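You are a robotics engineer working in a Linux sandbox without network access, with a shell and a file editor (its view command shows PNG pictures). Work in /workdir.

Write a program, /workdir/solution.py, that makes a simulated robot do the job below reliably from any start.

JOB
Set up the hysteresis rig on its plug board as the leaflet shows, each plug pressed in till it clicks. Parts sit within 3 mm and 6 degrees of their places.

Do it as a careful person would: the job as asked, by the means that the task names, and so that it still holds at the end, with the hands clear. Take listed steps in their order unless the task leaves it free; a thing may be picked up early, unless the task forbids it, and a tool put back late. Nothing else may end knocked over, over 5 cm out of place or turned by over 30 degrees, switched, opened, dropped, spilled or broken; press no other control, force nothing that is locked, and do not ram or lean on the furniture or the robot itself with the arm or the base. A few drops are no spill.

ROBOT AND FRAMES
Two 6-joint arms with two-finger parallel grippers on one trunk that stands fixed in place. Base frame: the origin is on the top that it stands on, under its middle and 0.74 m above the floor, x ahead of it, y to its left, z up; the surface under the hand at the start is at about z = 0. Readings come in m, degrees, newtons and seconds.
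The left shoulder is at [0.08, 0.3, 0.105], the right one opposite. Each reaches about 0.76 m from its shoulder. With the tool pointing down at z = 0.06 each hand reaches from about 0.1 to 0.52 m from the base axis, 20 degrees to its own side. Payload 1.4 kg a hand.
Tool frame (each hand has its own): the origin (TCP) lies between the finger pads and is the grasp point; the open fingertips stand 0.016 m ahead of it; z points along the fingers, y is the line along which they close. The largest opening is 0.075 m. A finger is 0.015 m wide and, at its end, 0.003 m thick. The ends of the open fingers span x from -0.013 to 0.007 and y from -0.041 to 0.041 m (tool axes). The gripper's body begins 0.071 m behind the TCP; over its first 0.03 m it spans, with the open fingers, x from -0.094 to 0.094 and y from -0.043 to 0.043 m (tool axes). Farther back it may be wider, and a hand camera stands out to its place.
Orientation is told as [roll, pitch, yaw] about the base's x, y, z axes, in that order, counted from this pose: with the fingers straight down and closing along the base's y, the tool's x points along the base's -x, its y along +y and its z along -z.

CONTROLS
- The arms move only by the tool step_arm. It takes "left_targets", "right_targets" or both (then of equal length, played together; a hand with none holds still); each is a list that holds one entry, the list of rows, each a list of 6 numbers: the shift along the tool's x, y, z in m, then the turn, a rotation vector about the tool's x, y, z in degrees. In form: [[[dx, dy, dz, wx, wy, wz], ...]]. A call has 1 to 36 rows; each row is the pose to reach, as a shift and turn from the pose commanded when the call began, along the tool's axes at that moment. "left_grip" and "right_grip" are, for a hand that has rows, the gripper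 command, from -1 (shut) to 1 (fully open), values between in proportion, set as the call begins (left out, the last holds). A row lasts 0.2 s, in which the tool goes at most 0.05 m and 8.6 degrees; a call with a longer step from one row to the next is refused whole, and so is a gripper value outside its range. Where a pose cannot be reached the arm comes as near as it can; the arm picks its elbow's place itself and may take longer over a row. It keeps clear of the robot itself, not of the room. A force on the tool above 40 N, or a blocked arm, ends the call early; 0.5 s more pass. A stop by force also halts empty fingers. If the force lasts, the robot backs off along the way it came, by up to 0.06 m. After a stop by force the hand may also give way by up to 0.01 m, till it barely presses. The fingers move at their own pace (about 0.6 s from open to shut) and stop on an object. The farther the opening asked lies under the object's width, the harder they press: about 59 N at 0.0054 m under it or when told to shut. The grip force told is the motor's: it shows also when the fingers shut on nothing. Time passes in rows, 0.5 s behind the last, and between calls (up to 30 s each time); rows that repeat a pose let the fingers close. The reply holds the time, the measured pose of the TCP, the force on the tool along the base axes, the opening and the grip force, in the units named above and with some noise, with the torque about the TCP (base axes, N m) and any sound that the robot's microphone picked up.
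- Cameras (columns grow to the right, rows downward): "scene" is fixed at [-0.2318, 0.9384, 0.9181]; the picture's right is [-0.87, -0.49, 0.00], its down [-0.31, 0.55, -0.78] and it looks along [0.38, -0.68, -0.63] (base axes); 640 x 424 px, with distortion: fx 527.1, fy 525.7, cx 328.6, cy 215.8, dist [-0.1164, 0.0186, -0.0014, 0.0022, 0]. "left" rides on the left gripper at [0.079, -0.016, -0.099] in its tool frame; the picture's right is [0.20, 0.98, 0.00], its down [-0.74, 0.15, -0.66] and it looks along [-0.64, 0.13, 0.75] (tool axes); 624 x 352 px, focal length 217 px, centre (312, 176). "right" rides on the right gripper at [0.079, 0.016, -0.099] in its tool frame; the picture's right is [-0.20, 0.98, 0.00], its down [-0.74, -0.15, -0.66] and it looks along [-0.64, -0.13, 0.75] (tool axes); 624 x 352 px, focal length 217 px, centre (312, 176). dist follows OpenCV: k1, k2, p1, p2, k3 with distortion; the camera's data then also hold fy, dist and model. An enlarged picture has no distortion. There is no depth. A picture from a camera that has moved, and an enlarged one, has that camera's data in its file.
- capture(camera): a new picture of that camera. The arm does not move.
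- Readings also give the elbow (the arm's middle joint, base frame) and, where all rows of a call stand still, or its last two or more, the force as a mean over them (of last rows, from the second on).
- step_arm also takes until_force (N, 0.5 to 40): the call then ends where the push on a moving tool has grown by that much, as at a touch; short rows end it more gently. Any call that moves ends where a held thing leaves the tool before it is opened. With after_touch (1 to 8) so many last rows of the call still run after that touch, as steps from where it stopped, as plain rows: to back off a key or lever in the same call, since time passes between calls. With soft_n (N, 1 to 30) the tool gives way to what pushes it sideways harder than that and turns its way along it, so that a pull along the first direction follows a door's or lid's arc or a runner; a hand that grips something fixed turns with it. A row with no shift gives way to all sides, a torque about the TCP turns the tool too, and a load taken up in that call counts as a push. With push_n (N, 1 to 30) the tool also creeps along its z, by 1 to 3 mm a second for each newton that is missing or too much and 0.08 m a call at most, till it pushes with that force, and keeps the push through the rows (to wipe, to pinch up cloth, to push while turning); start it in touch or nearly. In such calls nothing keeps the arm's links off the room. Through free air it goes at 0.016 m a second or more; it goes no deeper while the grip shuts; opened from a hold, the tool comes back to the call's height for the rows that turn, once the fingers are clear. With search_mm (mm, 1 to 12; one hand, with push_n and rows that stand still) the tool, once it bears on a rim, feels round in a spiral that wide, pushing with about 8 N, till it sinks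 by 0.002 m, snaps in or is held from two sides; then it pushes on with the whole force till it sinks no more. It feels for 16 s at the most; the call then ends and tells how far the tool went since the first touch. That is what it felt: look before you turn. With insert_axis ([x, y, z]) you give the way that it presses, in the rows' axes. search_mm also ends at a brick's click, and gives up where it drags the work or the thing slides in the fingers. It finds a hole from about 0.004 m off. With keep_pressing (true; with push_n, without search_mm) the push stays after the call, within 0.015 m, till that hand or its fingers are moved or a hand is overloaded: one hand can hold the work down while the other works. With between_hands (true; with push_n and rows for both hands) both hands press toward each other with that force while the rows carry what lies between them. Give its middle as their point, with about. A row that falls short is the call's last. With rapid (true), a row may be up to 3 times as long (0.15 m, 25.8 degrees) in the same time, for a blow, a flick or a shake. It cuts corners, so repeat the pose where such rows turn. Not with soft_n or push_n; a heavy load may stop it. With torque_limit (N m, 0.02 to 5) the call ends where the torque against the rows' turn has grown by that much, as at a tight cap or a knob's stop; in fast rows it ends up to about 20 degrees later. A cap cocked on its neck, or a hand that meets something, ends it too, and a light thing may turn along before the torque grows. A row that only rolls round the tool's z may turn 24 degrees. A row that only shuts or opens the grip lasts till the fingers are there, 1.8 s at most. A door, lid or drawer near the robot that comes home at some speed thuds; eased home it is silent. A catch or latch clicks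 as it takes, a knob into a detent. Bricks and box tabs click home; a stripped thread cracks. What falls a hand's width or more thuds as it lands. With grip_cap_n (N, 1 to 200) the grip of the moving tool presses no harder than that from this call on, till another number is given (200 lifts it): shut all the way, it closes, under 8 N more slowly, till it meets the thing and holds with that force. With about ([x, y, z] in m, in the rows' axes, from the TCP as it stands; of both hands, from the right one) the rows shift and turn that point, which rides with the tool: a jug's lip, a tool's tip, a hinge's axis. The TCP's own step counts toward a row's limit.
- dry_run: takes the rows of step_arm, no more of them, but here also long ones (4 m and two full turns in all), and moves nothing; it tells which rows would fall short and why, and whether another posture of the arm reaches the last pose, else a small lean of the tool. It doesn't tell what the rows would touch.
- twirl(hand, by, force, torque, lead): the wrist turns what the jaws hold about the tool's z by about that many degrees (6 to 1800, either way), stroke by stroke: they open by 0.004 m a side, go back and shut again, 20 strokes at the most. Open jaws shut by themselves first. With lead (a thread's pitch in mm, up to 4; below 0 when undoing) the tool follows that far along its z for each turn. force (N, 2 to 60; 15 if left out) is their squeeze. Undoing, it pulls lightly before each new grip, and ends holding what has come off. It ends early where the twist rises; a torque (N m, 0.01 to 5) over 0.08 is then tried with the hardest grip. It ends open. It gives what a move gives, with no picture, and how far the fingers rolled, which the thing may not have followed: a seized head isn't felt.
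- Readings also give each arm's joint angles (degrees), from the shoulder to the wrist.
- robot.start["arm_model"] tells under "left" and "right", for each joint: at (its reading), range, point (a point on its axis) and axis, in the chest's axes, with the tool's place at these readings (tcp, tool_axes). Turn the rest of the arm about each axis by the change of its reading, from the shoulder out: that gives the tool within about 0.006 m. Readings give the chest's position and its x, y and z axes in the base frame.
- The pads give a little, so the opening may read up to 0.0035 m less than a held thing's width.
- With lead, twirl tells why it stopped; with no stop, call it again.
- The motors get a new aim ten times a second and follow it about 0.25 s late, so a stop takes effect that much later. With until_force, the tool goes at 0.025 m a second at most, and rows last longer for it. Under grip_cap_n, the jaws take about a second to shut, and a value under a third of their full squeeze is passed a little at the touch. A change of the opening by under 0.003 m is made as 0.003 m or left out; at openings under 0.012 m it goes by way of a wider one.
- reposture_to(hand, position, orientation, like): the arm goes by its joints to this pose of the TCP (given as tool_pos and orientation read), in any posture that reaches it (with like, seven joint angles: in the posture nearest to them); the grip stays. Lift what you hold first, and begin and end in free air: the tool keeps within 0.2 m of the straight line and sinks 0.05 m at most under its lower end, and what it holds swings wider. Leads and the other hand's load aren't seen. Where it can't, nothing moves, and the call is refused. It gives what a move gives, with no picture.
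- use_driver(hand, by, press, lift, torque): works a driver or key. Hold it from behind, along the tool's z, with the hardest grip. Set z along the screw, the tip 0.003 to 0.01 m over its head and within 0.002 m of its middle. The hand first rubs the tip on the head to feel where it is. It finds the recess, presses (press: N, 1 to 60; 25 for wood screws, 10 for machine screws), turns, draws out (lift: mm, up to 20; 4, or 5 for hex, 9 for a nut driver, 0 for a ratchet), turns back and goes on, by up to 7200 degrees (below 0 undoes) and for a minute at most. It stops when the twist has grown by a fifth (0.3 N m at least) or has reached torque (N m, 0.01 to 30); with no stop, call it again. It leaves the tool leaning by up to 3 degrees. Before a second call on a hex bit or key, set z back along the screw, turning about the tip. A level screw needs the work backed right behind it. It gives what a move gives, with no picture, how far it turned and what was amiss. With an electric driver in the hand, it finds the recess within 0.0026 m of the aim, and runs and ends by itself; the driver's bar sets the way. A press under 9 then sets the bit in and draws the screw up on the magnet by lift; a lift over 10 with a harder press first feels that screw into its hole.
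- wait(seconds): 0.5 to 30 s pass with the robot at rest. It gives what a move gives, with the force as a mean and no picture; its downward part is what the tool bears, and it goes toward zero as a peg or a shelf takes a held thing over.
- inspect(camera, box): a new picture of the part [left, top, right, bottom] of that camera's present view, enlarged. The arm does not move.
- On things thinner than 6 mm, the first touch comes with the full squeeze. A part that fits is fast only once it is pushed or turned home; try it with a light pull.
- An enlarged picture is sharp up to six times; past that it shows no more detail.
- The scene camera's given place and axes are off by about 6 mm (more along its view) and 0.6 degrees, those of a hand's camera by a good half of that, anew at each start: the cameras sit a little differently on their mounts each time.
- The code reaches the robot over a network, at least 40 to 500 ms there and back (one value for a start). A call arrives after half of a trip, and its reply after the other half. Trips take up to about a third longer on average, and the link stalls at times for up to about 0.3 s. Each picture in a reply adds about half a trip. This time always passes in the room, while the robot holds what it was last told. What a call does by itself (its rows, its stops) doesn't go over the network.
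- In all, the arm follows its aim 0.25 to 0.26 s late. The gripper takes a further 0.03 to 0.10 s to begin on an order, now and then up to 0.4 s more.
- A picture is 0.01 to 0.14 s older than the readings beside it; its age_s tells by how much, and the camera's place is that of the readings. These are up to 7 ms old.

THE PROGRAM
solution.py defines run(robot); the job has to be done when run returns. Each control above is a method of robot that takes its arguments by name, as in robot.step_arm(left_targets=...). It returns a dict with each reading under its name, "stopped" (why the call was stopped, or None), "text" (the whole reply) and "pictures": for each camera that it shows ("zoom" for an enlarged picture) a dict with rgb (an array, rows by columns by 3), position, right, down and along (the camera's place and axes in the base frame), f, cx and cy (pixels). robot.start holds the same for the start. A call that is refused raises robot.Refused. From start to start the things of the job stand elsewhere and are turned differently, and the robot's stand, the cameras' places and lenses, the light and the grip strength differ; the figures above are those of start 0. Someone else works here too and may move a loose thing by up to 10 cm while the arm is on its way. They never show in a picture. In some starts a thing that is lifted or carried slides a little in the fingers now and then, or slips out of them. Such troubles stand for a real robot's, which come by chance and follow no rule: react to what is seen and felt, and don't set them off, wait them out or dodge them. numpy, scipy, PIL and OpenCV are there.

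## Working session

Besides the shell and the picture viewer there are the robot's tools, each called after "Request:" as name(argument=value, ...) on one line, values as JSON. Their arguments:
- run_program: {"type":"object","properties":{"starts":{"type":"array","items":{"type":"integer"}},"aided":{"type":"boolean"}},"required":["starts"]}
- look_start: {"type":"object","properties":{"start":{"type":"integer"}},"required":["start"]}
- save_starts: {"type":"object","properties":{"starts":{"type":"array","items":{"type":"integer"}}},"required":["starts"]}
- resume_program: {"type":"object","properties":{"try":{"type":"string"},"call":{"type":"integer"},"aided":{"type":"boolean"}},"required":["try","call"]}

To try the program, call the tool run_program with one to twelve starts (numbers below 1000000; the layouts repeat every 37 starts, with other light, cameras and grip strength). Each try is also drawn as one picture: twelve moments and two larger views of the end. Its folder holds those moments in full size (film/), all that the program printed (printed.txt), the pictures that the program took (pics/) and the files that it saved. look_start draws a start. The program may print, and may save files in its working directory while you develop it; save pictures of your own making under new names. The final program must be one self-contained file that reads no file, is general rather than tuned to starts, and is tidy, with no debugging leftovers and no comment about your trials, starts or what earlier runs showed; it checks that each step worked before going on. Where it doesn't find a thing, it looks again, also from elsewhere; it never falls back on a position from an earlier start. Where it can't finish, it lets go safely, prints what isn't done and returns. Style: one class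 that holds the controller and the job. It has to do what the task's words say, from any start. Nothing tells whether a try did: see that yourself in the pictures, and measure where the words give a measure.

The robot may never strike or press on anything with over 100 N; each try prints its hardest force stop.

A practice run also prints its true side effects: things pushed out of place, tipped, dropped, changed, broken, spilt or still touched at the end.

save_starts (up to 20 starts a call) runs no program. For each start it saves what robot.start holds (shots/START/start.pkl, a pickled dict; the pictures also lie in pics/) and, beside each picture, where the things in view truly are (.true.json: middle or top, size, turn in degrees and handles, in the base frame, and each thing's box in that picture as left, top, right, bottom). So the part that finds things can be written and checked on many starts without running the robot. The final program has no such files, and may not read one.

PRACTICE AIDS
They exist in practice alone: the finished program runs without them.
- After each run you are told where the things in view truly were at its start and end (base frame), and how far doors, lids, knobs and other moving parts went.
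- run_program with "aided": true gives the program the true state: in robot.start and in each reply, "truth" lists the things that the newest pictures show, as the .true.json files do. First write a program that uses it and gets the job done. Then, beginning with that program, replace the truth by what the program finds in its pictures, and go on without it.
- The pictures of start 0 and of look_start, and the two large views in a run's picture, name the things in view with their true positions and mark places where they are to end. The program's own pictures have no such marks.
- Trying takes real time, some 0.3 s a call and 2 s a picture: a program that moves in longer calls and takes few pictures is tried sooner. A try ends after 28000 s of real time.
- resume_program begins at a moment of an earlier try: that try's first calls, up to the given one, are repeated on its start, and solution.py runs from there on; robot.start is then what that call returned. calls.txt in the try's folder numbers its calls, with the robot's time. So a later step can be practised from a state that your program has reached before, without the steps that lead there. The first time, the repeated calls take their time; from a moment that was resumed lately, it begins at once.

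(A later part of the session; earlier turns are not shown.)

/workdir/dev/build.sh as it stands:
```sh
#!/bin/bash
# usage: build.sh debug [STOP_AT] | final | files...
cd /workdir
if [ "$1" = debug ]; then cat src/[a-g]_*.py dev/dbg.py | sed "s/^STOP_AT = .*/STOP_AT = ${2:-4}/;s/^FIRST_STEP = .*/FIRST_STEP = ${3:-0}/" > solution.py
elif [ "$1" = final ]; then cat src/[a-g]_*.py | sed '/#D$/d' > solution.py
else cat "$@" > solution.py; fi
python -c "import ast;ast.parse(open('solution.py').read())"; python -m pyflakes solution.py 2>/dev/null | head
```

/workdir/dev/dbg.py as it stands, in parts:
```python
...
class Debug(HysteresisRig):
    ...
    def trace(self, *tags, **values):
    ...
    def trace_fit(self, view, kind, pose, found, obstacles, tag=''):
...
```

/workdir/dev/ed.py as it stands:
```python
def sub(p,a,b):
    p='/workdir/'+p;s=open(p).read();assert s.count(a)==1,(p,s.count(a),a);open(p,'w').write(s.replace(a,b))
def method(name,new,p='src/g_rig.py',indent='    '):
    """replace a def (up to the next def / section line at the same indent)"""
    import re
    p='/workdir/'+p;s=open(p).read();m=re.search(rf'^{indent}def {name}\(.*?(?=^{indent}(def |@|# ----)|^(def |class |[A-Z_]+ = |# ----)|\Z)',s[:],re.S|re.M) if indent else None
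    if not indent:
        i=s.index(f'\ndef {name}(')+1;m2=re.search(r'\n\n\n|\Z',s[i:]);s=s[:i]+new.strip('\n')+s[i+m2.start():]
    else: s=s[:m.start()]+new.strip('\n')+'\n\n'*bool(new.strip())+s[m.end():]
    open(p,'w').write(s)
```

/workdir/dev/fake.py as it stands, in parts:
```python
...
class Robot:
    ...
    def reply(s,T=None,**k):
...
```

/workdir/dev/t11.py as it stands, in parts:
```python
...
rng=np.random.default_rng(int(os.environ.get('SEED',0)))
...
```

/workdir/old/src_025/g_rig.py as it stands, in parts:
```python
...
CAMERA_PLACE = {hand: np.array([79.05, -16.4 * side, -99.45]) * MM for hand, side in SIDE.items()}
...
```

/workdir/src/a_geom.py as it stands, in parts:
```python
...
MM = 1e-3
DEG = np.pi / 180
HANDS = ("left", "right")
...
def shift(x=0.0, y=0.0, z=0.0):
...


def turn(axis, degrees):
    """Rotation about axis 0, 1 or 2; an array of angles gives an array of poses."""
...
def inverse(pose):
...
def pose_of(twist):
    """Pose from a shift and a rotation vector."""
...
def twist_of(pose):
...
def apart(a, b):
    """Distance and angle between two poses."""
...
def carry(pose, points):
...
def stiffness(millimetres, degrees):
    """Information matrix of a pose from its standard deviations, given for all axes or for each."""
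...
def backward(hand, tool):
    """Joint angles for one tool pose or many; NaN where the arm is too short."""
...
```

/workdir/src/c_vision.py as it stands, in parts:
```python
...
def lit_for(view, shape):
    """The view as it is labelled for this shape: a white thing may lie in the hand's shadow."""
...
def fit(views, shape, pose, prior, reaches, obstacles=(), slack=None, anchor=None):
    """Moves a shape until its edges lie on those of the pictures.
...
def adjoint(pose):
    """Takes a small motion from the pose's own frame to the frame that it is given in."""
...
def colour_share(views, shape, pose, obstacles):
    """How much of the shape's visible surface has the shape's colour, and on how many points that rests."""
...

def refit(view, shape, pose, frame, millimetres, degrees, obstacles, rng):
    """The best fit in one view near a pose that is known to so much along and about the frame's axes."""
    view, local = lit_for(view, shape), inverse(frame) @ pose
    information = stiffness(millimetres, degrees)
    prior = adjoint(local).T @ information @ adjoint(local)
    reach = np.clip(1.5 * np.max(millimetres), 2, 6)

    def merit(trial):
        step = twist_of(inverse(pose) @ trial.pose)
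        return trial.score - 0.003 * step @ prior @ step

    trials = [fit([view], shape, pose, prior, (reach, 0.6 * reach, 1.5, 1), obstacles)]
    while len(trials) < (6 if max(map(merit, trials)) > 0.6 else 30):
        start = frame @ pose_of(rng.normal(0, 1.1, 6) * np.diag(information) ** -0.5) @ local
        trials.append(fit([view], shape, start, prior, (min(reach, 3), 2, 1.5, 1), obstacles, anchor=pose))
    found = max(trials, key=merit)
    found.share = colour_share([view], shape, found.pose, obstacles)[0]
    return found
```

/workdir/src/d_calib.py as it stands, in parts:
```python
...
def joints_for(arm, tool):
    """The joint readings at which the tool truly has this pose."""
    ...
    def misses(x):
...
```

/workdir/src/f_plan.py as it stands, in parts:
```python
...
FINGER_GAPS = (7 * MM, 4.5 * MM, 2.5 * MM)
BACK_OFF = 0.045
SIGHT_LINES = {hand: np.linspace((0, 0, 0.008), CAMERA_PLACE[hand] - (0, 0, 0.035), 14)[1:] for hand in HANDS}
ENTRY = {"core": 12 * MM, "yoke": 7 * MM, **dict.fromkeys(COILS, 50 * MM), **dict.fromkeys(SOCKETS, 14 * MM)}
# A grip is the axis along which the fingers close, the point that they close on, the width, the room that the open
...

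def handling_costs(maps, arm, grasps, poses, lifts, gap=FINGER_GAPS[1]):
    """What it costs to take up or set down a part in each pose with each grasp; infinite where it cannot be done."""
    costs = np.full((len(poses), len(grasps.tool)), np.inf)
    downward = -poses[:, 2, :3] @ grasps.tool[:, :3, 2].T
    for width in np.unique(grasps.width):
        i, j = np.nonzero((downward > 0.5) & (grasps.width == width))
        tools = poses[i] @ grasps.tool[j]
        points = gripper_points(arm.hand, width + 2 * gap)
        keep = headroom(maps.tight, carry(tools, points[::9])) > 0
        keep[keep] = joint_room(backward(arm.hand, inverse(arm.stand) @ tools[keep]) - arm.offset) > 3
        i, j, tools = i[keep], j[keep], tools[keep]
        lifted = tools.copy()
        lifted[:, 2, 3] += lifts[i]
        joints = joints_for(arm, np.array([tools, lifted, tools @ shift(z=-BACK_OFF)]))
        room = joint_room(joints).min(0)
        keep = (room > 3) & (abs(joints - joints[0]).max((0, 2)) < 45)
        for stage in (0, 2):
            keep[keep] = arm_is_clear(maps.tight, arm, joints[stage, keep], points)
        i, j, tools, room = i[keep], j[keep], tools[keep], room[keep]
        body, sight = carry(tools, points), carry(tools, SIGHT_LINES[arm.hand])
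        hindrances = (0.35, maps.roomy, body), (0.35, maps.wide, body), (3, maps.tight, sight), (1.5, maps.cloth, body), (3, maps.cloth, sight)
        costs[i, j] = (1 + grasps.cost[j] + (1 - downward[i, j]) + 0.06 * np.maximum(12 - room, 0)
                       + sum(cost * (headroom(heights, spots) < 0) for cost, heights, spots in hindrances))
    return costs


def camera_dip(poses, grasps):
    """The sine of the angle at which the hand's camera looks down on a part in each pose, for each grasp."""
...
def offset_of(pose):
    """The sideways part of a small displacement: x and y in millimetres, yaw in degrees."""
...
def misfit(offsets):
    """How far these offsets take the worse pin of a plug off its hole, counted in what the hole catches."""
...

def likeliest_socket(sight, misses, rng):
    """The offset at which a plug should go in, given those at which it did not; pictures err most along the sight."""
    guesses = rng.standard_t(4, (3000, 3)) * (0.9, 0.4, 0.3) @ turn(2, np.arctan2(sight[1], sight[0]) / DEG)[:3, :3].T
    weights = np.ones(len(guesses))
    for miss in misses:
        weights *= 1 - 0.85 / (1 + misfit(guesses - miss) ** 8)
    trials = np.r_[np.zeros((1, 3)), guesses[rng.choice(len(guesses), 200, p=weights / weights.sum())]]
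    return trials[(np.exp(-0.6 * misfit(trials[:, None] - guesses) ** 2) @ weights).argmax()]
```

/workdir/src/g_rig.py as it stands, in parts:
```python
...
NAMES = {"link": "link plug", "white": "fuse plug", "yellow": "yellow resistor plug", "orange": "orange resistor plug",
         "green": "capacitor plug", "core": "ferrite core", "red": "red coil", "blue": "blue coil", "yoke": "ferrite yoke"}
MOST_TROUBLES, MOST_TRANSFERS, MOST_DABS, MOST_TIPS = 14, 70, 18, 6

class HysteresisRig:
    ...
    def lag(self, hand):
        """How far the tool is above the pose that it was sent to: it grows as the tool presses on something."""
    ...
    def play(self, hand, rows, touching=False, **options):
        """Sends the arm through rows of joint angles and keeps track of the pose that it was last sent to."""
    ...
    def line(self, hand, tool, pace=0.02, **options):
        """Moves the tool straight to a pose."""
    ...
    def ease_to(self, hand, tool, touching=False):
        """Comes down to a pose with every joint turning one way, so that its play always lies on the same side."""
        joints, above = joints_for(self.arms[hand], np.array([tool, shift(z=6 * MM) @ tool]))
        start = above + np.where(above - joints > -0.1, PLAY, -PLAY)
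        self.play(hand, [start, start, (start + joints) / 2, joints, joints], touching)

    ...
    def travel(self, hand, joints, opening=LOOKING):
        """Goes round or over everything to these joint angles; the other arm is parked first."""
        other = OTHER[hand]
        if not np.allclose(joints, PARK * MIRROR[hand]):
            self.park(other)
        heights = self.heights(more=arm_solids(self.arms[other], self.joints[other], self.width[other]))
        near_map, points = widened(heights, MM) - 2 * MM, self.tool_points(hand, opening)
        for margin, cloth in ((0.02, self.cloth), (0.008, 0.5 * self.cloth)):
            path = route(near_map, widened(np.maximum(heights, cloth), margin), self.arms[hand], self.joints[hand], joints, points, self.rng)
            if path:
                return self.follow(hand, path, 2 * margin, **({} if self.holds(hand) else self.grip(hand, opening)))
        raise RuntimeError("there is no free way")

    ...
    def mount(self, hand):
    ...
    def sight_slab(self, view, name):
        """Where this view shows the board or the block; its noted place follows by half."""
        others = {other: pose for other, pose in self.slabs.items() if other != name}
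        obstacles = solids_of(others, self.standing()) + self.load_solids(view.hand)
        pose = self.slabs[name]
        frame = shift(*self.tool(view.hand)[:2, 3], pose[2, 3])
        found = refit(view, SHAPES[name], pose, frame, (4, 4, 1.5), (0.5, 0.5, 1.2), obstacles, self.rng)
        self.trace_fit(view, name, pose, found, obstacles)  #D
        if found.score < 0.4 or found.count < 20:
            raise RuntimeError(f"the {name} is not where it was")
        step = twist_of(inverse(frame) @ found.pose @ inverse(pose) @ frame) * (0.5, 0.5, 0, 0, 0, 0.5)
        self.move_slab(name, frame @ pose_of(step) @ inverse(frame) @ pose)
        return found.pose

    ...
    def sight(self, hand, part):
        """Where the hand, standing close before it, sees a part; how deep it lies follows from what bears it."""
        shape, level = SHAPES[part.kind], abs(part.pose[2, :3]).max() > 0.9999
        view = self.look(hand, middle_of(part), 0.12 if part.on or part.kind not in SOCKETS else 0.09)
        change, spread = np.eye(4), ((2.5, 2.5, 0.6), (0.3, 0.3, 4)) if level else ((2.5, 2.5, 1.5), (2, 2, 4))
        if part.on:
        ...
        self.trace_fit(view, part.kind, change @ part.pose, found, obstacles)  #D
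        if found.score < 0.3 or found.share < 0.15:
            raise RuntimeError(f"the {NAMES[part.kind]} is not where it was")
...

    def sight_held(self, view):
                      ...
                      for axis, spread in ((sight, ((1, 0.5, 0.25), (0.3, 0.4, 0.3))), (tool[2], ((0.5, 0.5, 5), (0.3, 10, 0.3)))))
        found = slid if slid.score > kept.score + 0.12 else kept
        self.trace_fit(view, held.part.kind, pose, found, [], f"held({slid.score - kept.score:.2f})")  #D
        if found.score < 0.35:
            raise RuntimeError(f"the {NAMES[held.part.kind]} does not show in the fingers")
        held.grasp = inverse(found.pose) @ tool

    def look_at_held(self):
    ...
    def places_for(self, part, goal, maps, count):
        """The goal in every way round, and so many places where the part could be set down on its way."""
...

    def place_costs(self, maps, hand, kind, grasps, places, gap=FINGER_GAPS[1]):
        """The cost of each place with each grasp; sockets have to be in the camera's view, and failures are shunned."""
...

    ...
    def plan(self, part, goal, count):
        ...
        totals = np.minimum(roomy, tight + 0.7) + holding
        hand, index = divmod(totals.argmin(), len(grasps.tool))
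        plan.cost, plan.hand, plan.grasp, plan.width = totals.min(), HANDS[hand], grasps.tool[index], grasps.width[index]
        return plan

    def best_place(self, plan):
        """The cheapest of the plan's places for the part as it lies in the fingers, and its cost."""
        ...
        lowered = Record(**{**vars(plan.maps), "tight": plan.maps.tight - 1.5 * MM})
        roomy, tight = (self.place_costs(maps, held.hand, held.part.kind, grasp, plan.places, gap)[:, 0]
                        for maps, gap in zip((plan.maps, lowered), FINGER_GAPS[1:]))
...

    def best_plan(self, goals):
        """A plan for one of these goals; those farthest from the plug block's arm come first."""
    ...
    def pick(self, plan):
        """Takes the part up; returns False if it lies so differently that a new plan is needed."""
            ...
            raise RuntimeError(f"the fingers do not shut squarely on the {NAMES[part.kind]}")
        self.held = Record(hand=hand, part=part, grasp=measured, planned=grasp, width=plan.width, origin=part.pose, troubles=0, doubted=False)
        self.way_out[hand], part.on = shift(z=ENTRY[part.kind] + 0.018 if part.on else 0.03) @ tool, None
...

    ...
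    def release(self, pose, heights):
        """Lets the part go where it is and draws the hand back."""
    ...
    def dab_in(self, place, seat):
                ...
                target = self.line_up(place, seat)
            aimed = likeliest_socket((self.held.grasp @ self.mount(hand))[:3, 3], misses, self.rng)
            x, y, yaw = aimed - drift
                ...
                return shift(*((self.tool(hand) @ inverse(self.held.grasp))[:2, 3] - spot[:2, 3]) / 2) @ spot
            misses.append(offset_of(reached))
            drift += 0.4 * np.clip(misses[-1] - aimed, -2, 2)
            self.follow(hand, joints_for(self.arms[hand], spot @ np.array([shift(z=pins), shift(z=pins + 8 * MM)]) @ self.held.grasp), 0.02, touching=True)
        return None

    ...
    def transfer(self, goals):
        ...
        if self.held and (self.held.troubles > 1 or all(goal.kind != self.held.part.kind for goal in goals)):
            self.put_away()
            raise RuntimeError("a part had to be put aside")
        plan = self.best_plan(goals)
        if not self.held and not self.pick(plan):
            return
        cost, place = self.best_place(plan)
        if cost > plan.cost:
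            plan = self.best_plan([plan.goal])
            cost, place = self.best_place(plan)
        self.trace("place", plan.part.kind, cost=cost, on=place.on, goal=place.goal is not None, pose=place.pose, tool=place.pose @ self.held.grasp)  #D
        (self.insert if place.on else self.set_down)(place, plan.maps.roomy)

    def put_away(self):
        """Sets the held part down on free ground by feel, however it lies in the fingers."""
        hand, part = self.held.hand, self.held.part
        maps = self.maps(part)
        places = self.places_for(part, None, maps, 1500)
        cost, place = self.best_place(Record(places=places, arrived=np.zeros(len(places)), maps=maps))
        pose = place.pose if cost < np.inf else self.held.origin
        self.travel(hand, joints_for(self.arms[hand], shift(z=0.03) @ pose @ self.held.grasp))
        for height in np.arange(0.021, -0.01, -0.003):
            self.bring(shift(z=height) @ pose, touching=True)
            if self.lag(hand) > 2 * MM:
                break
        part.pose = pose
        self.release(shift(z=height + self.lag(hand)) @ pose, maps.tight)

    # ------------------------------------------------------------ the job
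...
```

View /workdir/viz/f.png

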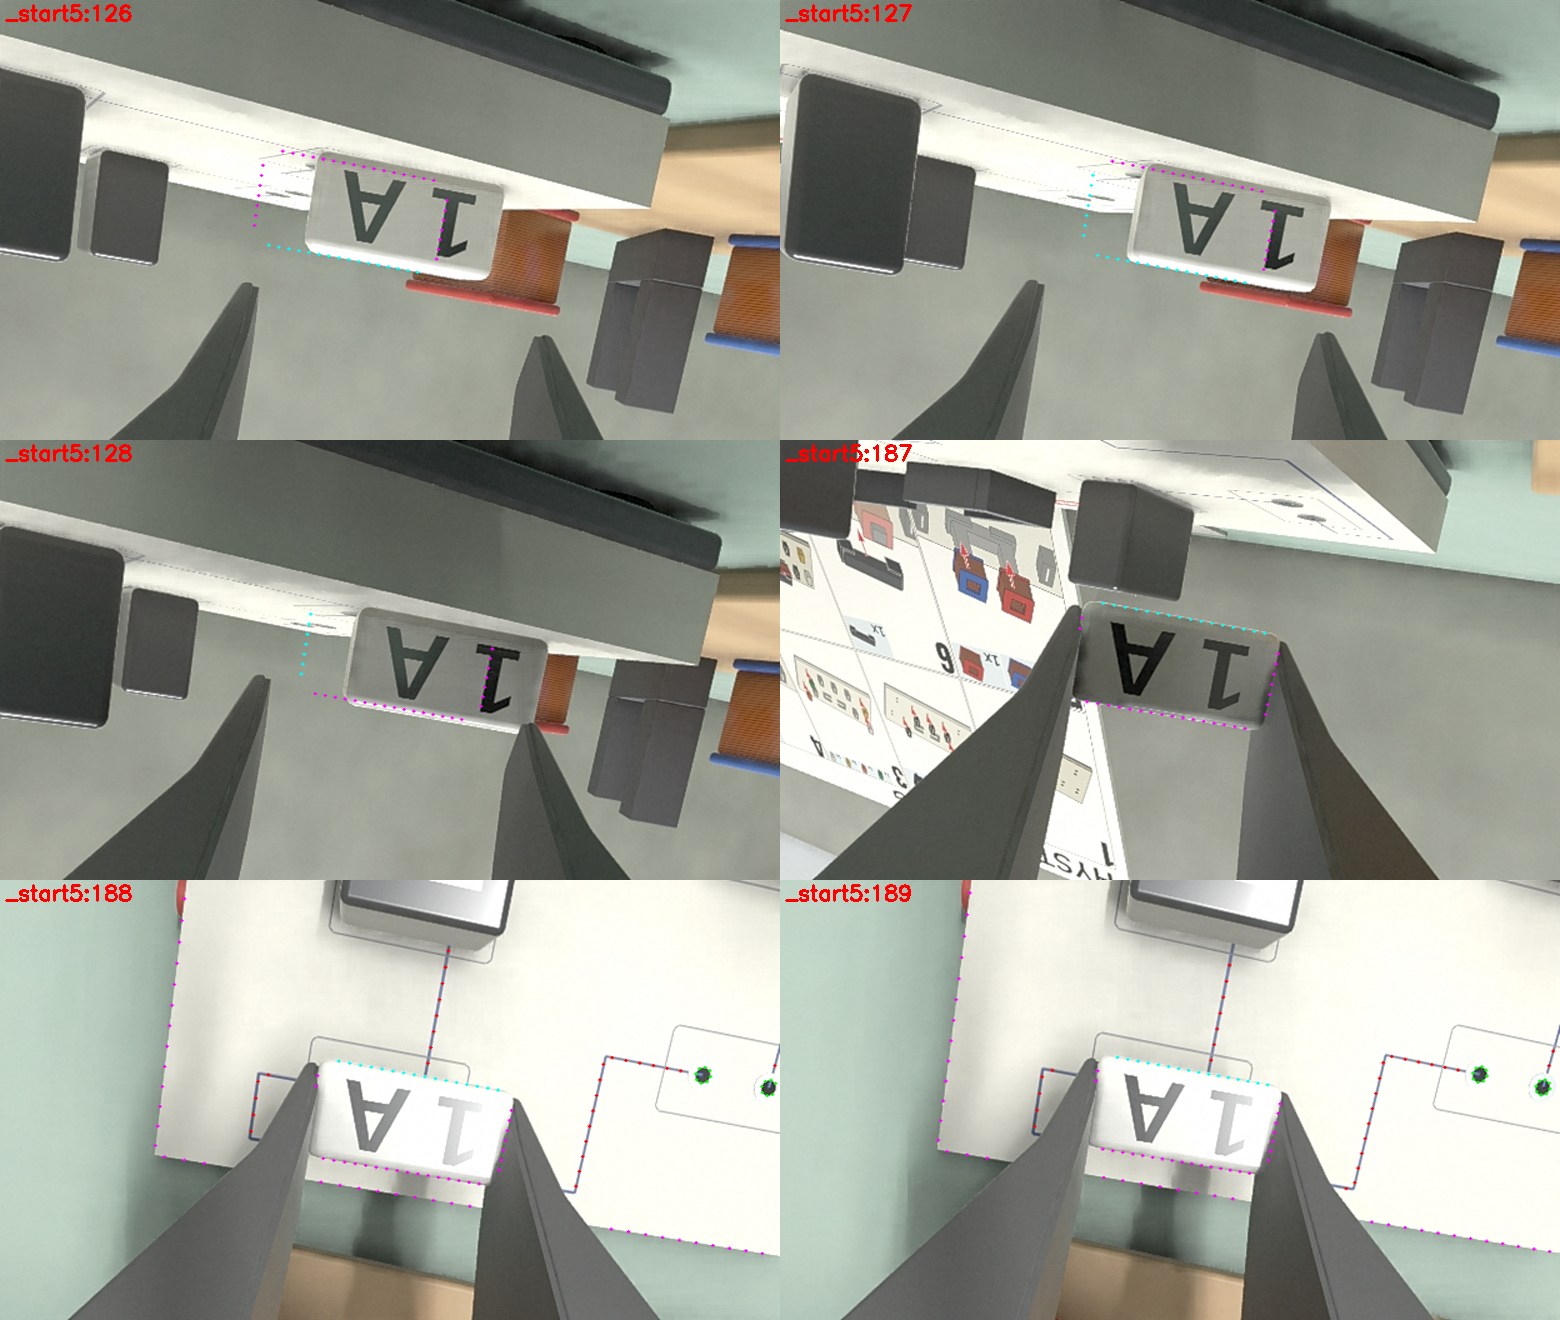

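```bash
cd /workdir; cat > /tmp/e3.py <<'E'
exec(open('/workdir/dev/ed.py').read())
P='src/f_plan.py';G='src/g_rig.py';V='src/c_vision.py'
method('refit','''def refit(view, shape, pose, frame, millimetres, degrees, obstacles, rng):
    """The best fit in one view near a pose that is known to so much along and about the frame's axes."""
    view, local = lit_for(view, shape), inverse(frame) @ pose
    information = stiffness(millimetres, degrees)
    prior = adjoint(local).T @ information @ adjoint(local)
    reach = np.clip(1.5 * np.max(millimetres), 2, 6)

    def merit(trial):
        """The fewer edges show, the likelier they are to fit somewhere else by chance."""
        step = twist_of(inverse(pose) @ trial.pose)
        return trial.score - (0.002 + 0.5 / (trials[0].count + 10)) * step @ prior @ step

    trials = [fit([view], shape, pose, prior, (reach, 0.6 * reach, 1.5, 1), obstacles)]
    while len(trials) < (6 if max(map(merit, trials)) > 0.6 else 30):
        start = frame @ pose_of(rng.normal(0, 1.1, 6) * np.diag(information) ** -0.5) @ local
        trials.append(fit([view], shape, start, prior, (min(reach, 3), 2, 1.5, 1), obstacles, anchor=pose))
    found = max(trials, key=merit)
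    found.share = colour_share([view], shape, found.pose, obstacles)[0]
    found.merit = merit(found) + 0.3 * found.share
    return found''',V,'')
sub(G,"if found.score < 0.4 or found.count < 20:","if found.score < 0.4 and found.count > 15:")
sub(G,"if found.score < 0.3 or found.share < 0.15:","if (found.score < 0.3 or found.share < 0.15) and found.count > 10:")
sub(G,"""        found = slid if slid.score > kept.score + 0.12 else kept
        self.trace_fit(view, held.part.kind, pose, found, [], f"held({slid.score - kept.score:.2f})")  #D
        if found.score < 0.35:
            raise RuntimeError(f"the {NAMES[held.part.kind]} does not show in the fingers")
        held.grasp = inverse(found.pose) @ tool
""","""        found = slid if slid.merit > kept.merit + 0.12 else kept
        self.trace_fit(view, held.part.kind, pose, found, [], f"held({slid.merit - kept.merit:.2f})")  #D
        if found.score < 0.15:
            raise RuntimeError(f"the {NAMES[held.part.kind]} does not show in the fingers")
        held.grasp = inverse(found.pose) @ tool
        distance, angle = apart(pose, found.pose)
        if distance > 9 * MM or angle > 10:
            raise RuntimeError(f"the {NAMES[held.part.kind]} has slid in the fingers")
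""")
sub(P,"""SIGHT_LINES = {hand: np.linspace((0, 0, 0.008), CAMERA_PLACE[hand] - (0, 0, 0.035), 14)[1:] for hand in HANDS}
""","")
sub(P,"def handling_costs(maps, arm, grasps, poses, lifts, gap=FINGER_GAPS[1]):","def handling_costs(maps, arm, grasps, poses, lifts, gap, least_room):")
sub(P,"- arm.offset) > 3\n","- arm.offset) > least_room\n")
sub(P,"keep = (room > 3) & (abs(joints","keep = (room > least_room) & (abs(joints")
sub(P,"""        body, sight = carry(tools, points), carry(tools, SIGHT_LINES[arm.hand])
        hindrances = (0.35, maps.roomy, body), (0.35, maps.wide, body), (3, maps.tight, sight), (1.5, maps.cloth, body), (3, maps.cloth, sight)
""","""        body = carry(tools, points)
        near_sight, far_sight = (carry(tools, np.linspace((0, 0, 0.008), CAMERA_PLACE[arm.hand] - (0, 0, back), 14)[1:]) for back in (0, 0.035))
        hindrances = ((0.35, maps.roomy, body), (0.35, maps.wide, body), (1.5, maps.cloth, body),
                      (1, maps.exact, near_sight), (3, maps.tight, far_sight), (3, maps.cloth, far_sight))
""")
method('place_costs','''    def place_costs(self, maps, hand, kind, grasps, places, gap=FINGER_GAPS[1], strict=True):
        """The cost of each place with each grasp; sockets have to be in the camera's view, and failures are shunned.

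        Plans are strict about limits, so that they still hold when the part lies a little differently in the fingers.
        """
        poses, seated = np.array([place.pose for place in places]), np.array([place.on is not None for place in places])
        costs = handling_costs(maps, self.arms[hand], grasps, poses, np.where(seated, ENTRY[kind] + 0.018, 0.03), gap, 3.5 if strict else 1.5)
        dip = camera_dip(poses, grasps)
        seeing = np.where(dip > (0.33 if strict else 0.28), 5 * np.maximum(0.62 - dip, 0), np.inf)
        costs += np.where(seated[:, None], seeing, 2.5 * np.maximum(0.45 - dip, 0))
        for failed in (tool for own, tool in self.shunned if own == hand):
            for i in np.flatnonzero(np.linalg.norm(poses[:, :3, 3] - failed[:3, 3], axis=1) < 0.09):
                tools = inverse(failed) @ poses[i] @ grasps.tool
                costs[i] += 2 * (np.linalg.norm(tools[:, :3, 3], axis=1) < 0.02) * (np.trace(tools[:, :3, :3], axis1=1, axis2=2) > 2.85)
        return costs''')
sub(G,"grasp, plan.places, gap)[:, 0]","grasp, plan.places, gap, False)[:, 0]")
sub(G,"""        hand, index = divmod(totals.argmin(), len(grasps.tool))
""","""        hand, index = divmod(totals.argmin(), len(grasps.tool))
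        plan.next = places[(costs[:, totals.argmin()] + arrived).argmin()]
""")
sub(G,"""        if not self.held and not self.pick(plan):
            return
        cost, place = self.best_place(plan)
        if cost > plan.cost:
            plan = self.best_plan([plan.goal])
""","""        if not self.held and not self.pick(plan):
            return
        cost, place = self.best_place(plan)
        if cost > plan.cost:
            self.shunned.append((plan.hand, plan.next.pose @ plan.grasp))
            plan = self.best_plan([plan.goal])
""")
sub(G,"width=plan.width, origin=part.pose,","width=plan.width, origin=tool,")
method('put_away','''    def put_away(self):
        """Sets the held part down on free ground by feel, however it lies in the fingers."""
        hand, part = self.held.hand, self.held.part
        maps = self.maps(part)
        places = self.places_for(part, None, maps, 1500)
        cost, place = self.best_place(Record(places=places, arrived=np.zeros(len(places)), maps=maps))
        tool = place.pose @ self.held.grasp if cost < np.inf else self.held.origin
        self.travel(hand, joints_for(self.arms[hand], shift(z=0.03) @ tool))
        self.way_out[hand] = shift(z=0.03) @ tool
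        for height in np.arange(0.022, -0.009, -0.002):
            self.line(hand, shift(z=height) @ tool, touching=True)
            if self.lag(hand) > 3 * MM or self.reply[hand + "_force"][2] > 8:
                break
        part.pose = self.tool(hand) @ inverse(self.held.grasp)
        self.release(part.pose, maps.tight)''')
sub(G,"((0.02, self.cloth), (0.008, 0.5 * self.cloth)):","((0.02, self.cloth), (0.008, 0.5 * self.cloth), (0.005, 0)):")
sub(G,"""        self.play(hand, [start, start, (start + joints) / 2, joints, joints], touching)""",
"""        now = backward(hand, self.aim[hand])
        lead = np.linspace(now, start, 2 + int(np.nan_to_num(abs(start - now)).max() / 3.5))[1:]
        self.play(hand, [*lead, start, (start + joints) / 2, joints, joints], touching)""")
sub(G,"likeliest_socket((self.held.grasp @ self.mount(hand))[:3, 3], misses, self.rng)","likeliest_socket(self.held.grasp[:3, 1], misses, self.rng)")
sub(G,"""            misses.append(offset_of(reached))
            drift += 0.4 * np.clip(misses[-1] - aimed, -2, 2)
""","""            stray = offset_of(reached) - aimed
            misses += [aimed + stray] + [aimed] * bool(misfit(stray) > 1.5)
            drift += 0.3 * np.clip(stray, -1.5, 1.5)
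""")
sub(P,'''def likeliest_socket(sight, misses, rng):
    """The offset at which a plug should go in, given those at which it did not; pictures err most along the sight."""
    guesses = rng.standard_t(4, (3000, 3)) * (0.9, 0.4, 0.3) @ turn(2, np.arctan2(sight[1], sight[0]) / DEG)[:3, :3].T
''','''def likeliest_socket(closing, misses, rng):
    """The offset at which a plug should go in, given those at which it did not; it is surest along the fingers' closing."""
    guesses = rng.standard_t(4, (3000, 3)) * (0.45, 1.1, 0.3) @ turn(2, np.arctan2(closing[1], closing[0]) / DEG)[:3, :3].T
''')
sub(G,"14, 70, 18, 6","14, 80, 12, 6")
E
python /tmp/e3.py && bash dev/build.sh debug 4 0; cat dev/t11.py dev/t8.py; cat dev/lib.py | head -40
```

```text
exec(open('/workdir/dev/t8.py').read())
rng=np.random.default_rng(int(os.environ.get('SEED',0)))
for s in ([int(a) for a in sys.argv[1:]] or STARTS):
    d,c,V=load(s);sl=c['slabs'];t0=time.time();tr=truth_of(s)
    things=find_parts(V,sl,[],{k:5 if k=='link' else 1 for k in('red','blue','core','yoke','orange','yellow','green','white','link')},rng)
    tb=[t for t in tr if t['kind']=='board'][0];G=shift(*tb['centre'][:2])@turn(2,tb['yaw'])@inverse(sl['board'])
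    out=[]
    for t in things:
        P=G@t.pose;m=carry(P,(SHAPES[t.kind].middle-[0,0,.007*(t.kind in SOCKETS)])[None])[0]
        q=min((x for x in tr if x['kind']==t.kind),key=lambda x:np.linalg.norm(m-x['centre']));e=(m-q['centre'])*1000;tl=np.degrees(np.arccos(abs(P[2,2]) if t.kind in('red','blue') else P[2,2]))
        bad=abs(e[:2]).max()>7 or abs(e[2])>3 or abs(tl-q['tilt'])>5
        out.append(f"{t.kind[:3]}{'^'*t.seated}:{t.merit:.2f}"+(f" BAD{e.round().astype(int).tolist()} {tl:.0f}/{q['tilt']}" if bad else ''))
    print(s,round(time.time()-t0),len(things),' '.join(out))
    pickle.dump(dict(things=things,poses=[v.pose for v in V],slabs=sl),open(f'data/th{s}.pkl','wb'))
exec(open('/workdir/dev/lib.py').read())
def load(s,cal=True):
    d=pickle.load(open(f'runs/010_start{s}/log.pkl','rb'));c=pickle.load(open(f'data/cal{s}.pkl','rb'));V=[]
    for e,P in zip(d['log'][4:],c['poses']):
        v=mkview(e['pic'],P if cal else None);v.hand=e['h'];v.full=e['box'] is None;a=arm_errors(c['er']*cal,v.hand);v.obstacles=placed(gripper_solids(.019),v.pose@inverse(c['mounts'][v.hand]@a.mount));V.append(v)
        v.joints=backward(v.hand,campose(e['pic'])@inverse(c['mounts'][v.hand]));v.rgb=e['pic']['rgb']
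    c['cast']={h:colour_cast([v for v in V if v.hand==h]) for h in HANDS}
    for v in V: v.labels=labelled(v.rgb,c['cast'][v.hand]);paint(v,v.obstacles,.003)
    return d,c,V
def load2(s):
    d,c,V=load(s);t=pickle.load(open(f'data/th{s}.pkl','rb'))
    for v,P in zip(V,t['poses']): v.obstacles=placed(v.obstacles,P@inverse(v.pose));v.pose=P
    sl=t['slabs'];tr=truth_of(s);tb=[x for x in tr if x['kind']=='board'][0]
    return V,sl,t['things'],tr,sl['board']@inverse(shift(*tb['centre'][:2])@turn(2,tb['yaw']))
def crop(v,items,P,mm=45,size=260,obst=(),gamma=.7):
    px,d=project(v,carry(inverse(v.pose),P[None]));k=size/2/(mm*MM*v.f/d[0])
    A=np.array([[k,0,size/2-k*px[0,0]],[0,k,size/2-k*px[0,1]]])
    im=cv2.warpAffine((255*(v.image[...,::-1]/255.)**gamma).astype('u1'),A,(size,size),flags=cv2.INTER_CUBIC)
    for sh,T in items:
        f=features(v,sh,T,list(obst)+v.obstacles);q=project(v,carry(inverse(v.pose)@T,f.point))[0]*k+A[:,2]
        for p,kk in zip(q,f.kind): cv2.circle(im,tuple(np.round(p*16).astype(int)),14,[(255,0,255),(255,255,0),(0,255,0),(0,0,255)][int(kk)],-1,cv2.LINE_AA,4)
    return im
import sys,pickle,glob,time,os,json
for f in sorted(glob.glob('/workdir/src/[a-z]_*.py')): exec(compile(open(f).read(),f,'exec'))
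np.set_printoptions(suppress=True,linewidth=170,precision=2)
def campose(p):
    u,_,v=np.linalg.svd(np.c_[p['right'],p['down'],p['along']]);T=shift(*p['position']);T[:3,:3]=u@v;return T
def mkview(p,pose=None,obst=(),cast=np.ones(3)):
    im=p['rgb']
    return Record(image=cv2.GaussianBlur(im,(0,0),.6),blurred=cv2.GaussianBlur(im,(0,0),1.8),f=p['f'],centre=np.array([p['cx'],p['cy']])-.5,pose=campose(p) if pose is None else pose,obstacles=list(obst),labels=labelled(im,cast))
LC=np.array([(170,190,150),(255,255,255),(0,0,0),(110,160,200),(0,230,240),(0,120,255),(0,160,0),(0,0,220),(230,40,0),(120,0,120)],np.uint8)
def dd(A,B): return np.r_[(B[:3,3]-A[:3,3])*1000,Rotation.from_matrix(B[:3,:3]@A[:3,:3].T).as_rotvec()/DEG]
def draw(v,items,S=2,gamma=1,obst=(),pose=None):
    im=cv2.resize((255*(v.image[...,::-1]/255.)**gamma).astype('u1'),None,fx=S,fy=S,interpolation=cv2.INTER_CUBIC)
    for sh,T in items:
        f=features(v,sh,T,list(obst)+v.obstacles);px,_=project(v,carry(inverse(v.pose)@T,f.point))
        for p,k in zip(px,f.kind): cv2.circle(im,tuple(np.round(((p+.5)*S-.5)*16).astype(int)),16,[(255,0,255),(255,255,0),(0,255,0),(0,0,255)][int(k)],-1,cv2.LINE_AA,4)
    return im
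def mont(ims,cols,name=None):
    h=max(i.shape[0] for i in ims);w=max(i.shape[1] for i in ims)
    o=np.zeros(((len(ims)+cols-1)//cols*h,cols*w,3),np.uint8)
    for k,i in enumerate(ims): o[k//cols*h:k//cols*h+i.shape[0],k%cols*w:k%cols*w+i.shape[1]]=i
    if name: cv2.imwrite('/workdir/viz/'+name+'.png',o)
    return o
def tune(make,p,groups,rounds=2,steps=(-1.5,-1,-.6,-.3,0,.3,.6,1,1.5),tol=.35,prior=None,slack=None,only=None):
    """groups: list of [views,pose,obst]"""
    p=dict(p)
    def score(sh,refit):
        tot=0;n=0
        for g in groups:
            T=g[1]
            if refit: T=g[1]=fit(g[0],sh,T,stiffness(20,10) if prior is None else prior,(2,1,.7),g[2],slack).pose
            for v in g[0]:
                f=features(v,sh,T,g[2]+v.obstacles)
                if len(f.point)<6: continue
                rel=inverse(v.pose)@T
                if slack is not None:
                    key=id(v),id(g)
                    if refit: cache[key]=fit([v],sh,T,slack,(1.5,1,.7),g[2]).pose
                    rel=inverse(v.pose)@cache.get(key,T)
                m=match(v,f,rel,1.2*MM);px,d=project(v,carry(rel,m.point));e=((m.pixel-px)*m.across).sum(1)*d/v.f/MM
                tot+=(m.clear*np.exp(-.5*(e/tol)**2)).sum();n+=len(e)
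```

```bash
cd /workdir && ls && wc -l src/* solution.py && ls runs | tail -20
```

```text
data
dev
old
pics
runs
shots
solution.py
src
start0
viz
   142 src/a_geom.py
   207 src/b_shapes.py
   237 src/c_vision.py
    61 src/d_calib.py
   269 src/e_find.py
   296 src/f_plan.py
   800 src/g_rig.py
  2078 solution.py
  4090 total
024_start1
025_start5
026_start1
026_start2
026_start5
026_start6
027_start6
028_start6
029_start6
030_start2
031_start6
032_start1
032_start2
032_start5
032_start6
033_start1
034_start1
034_start2
034_start5
034_start6
```

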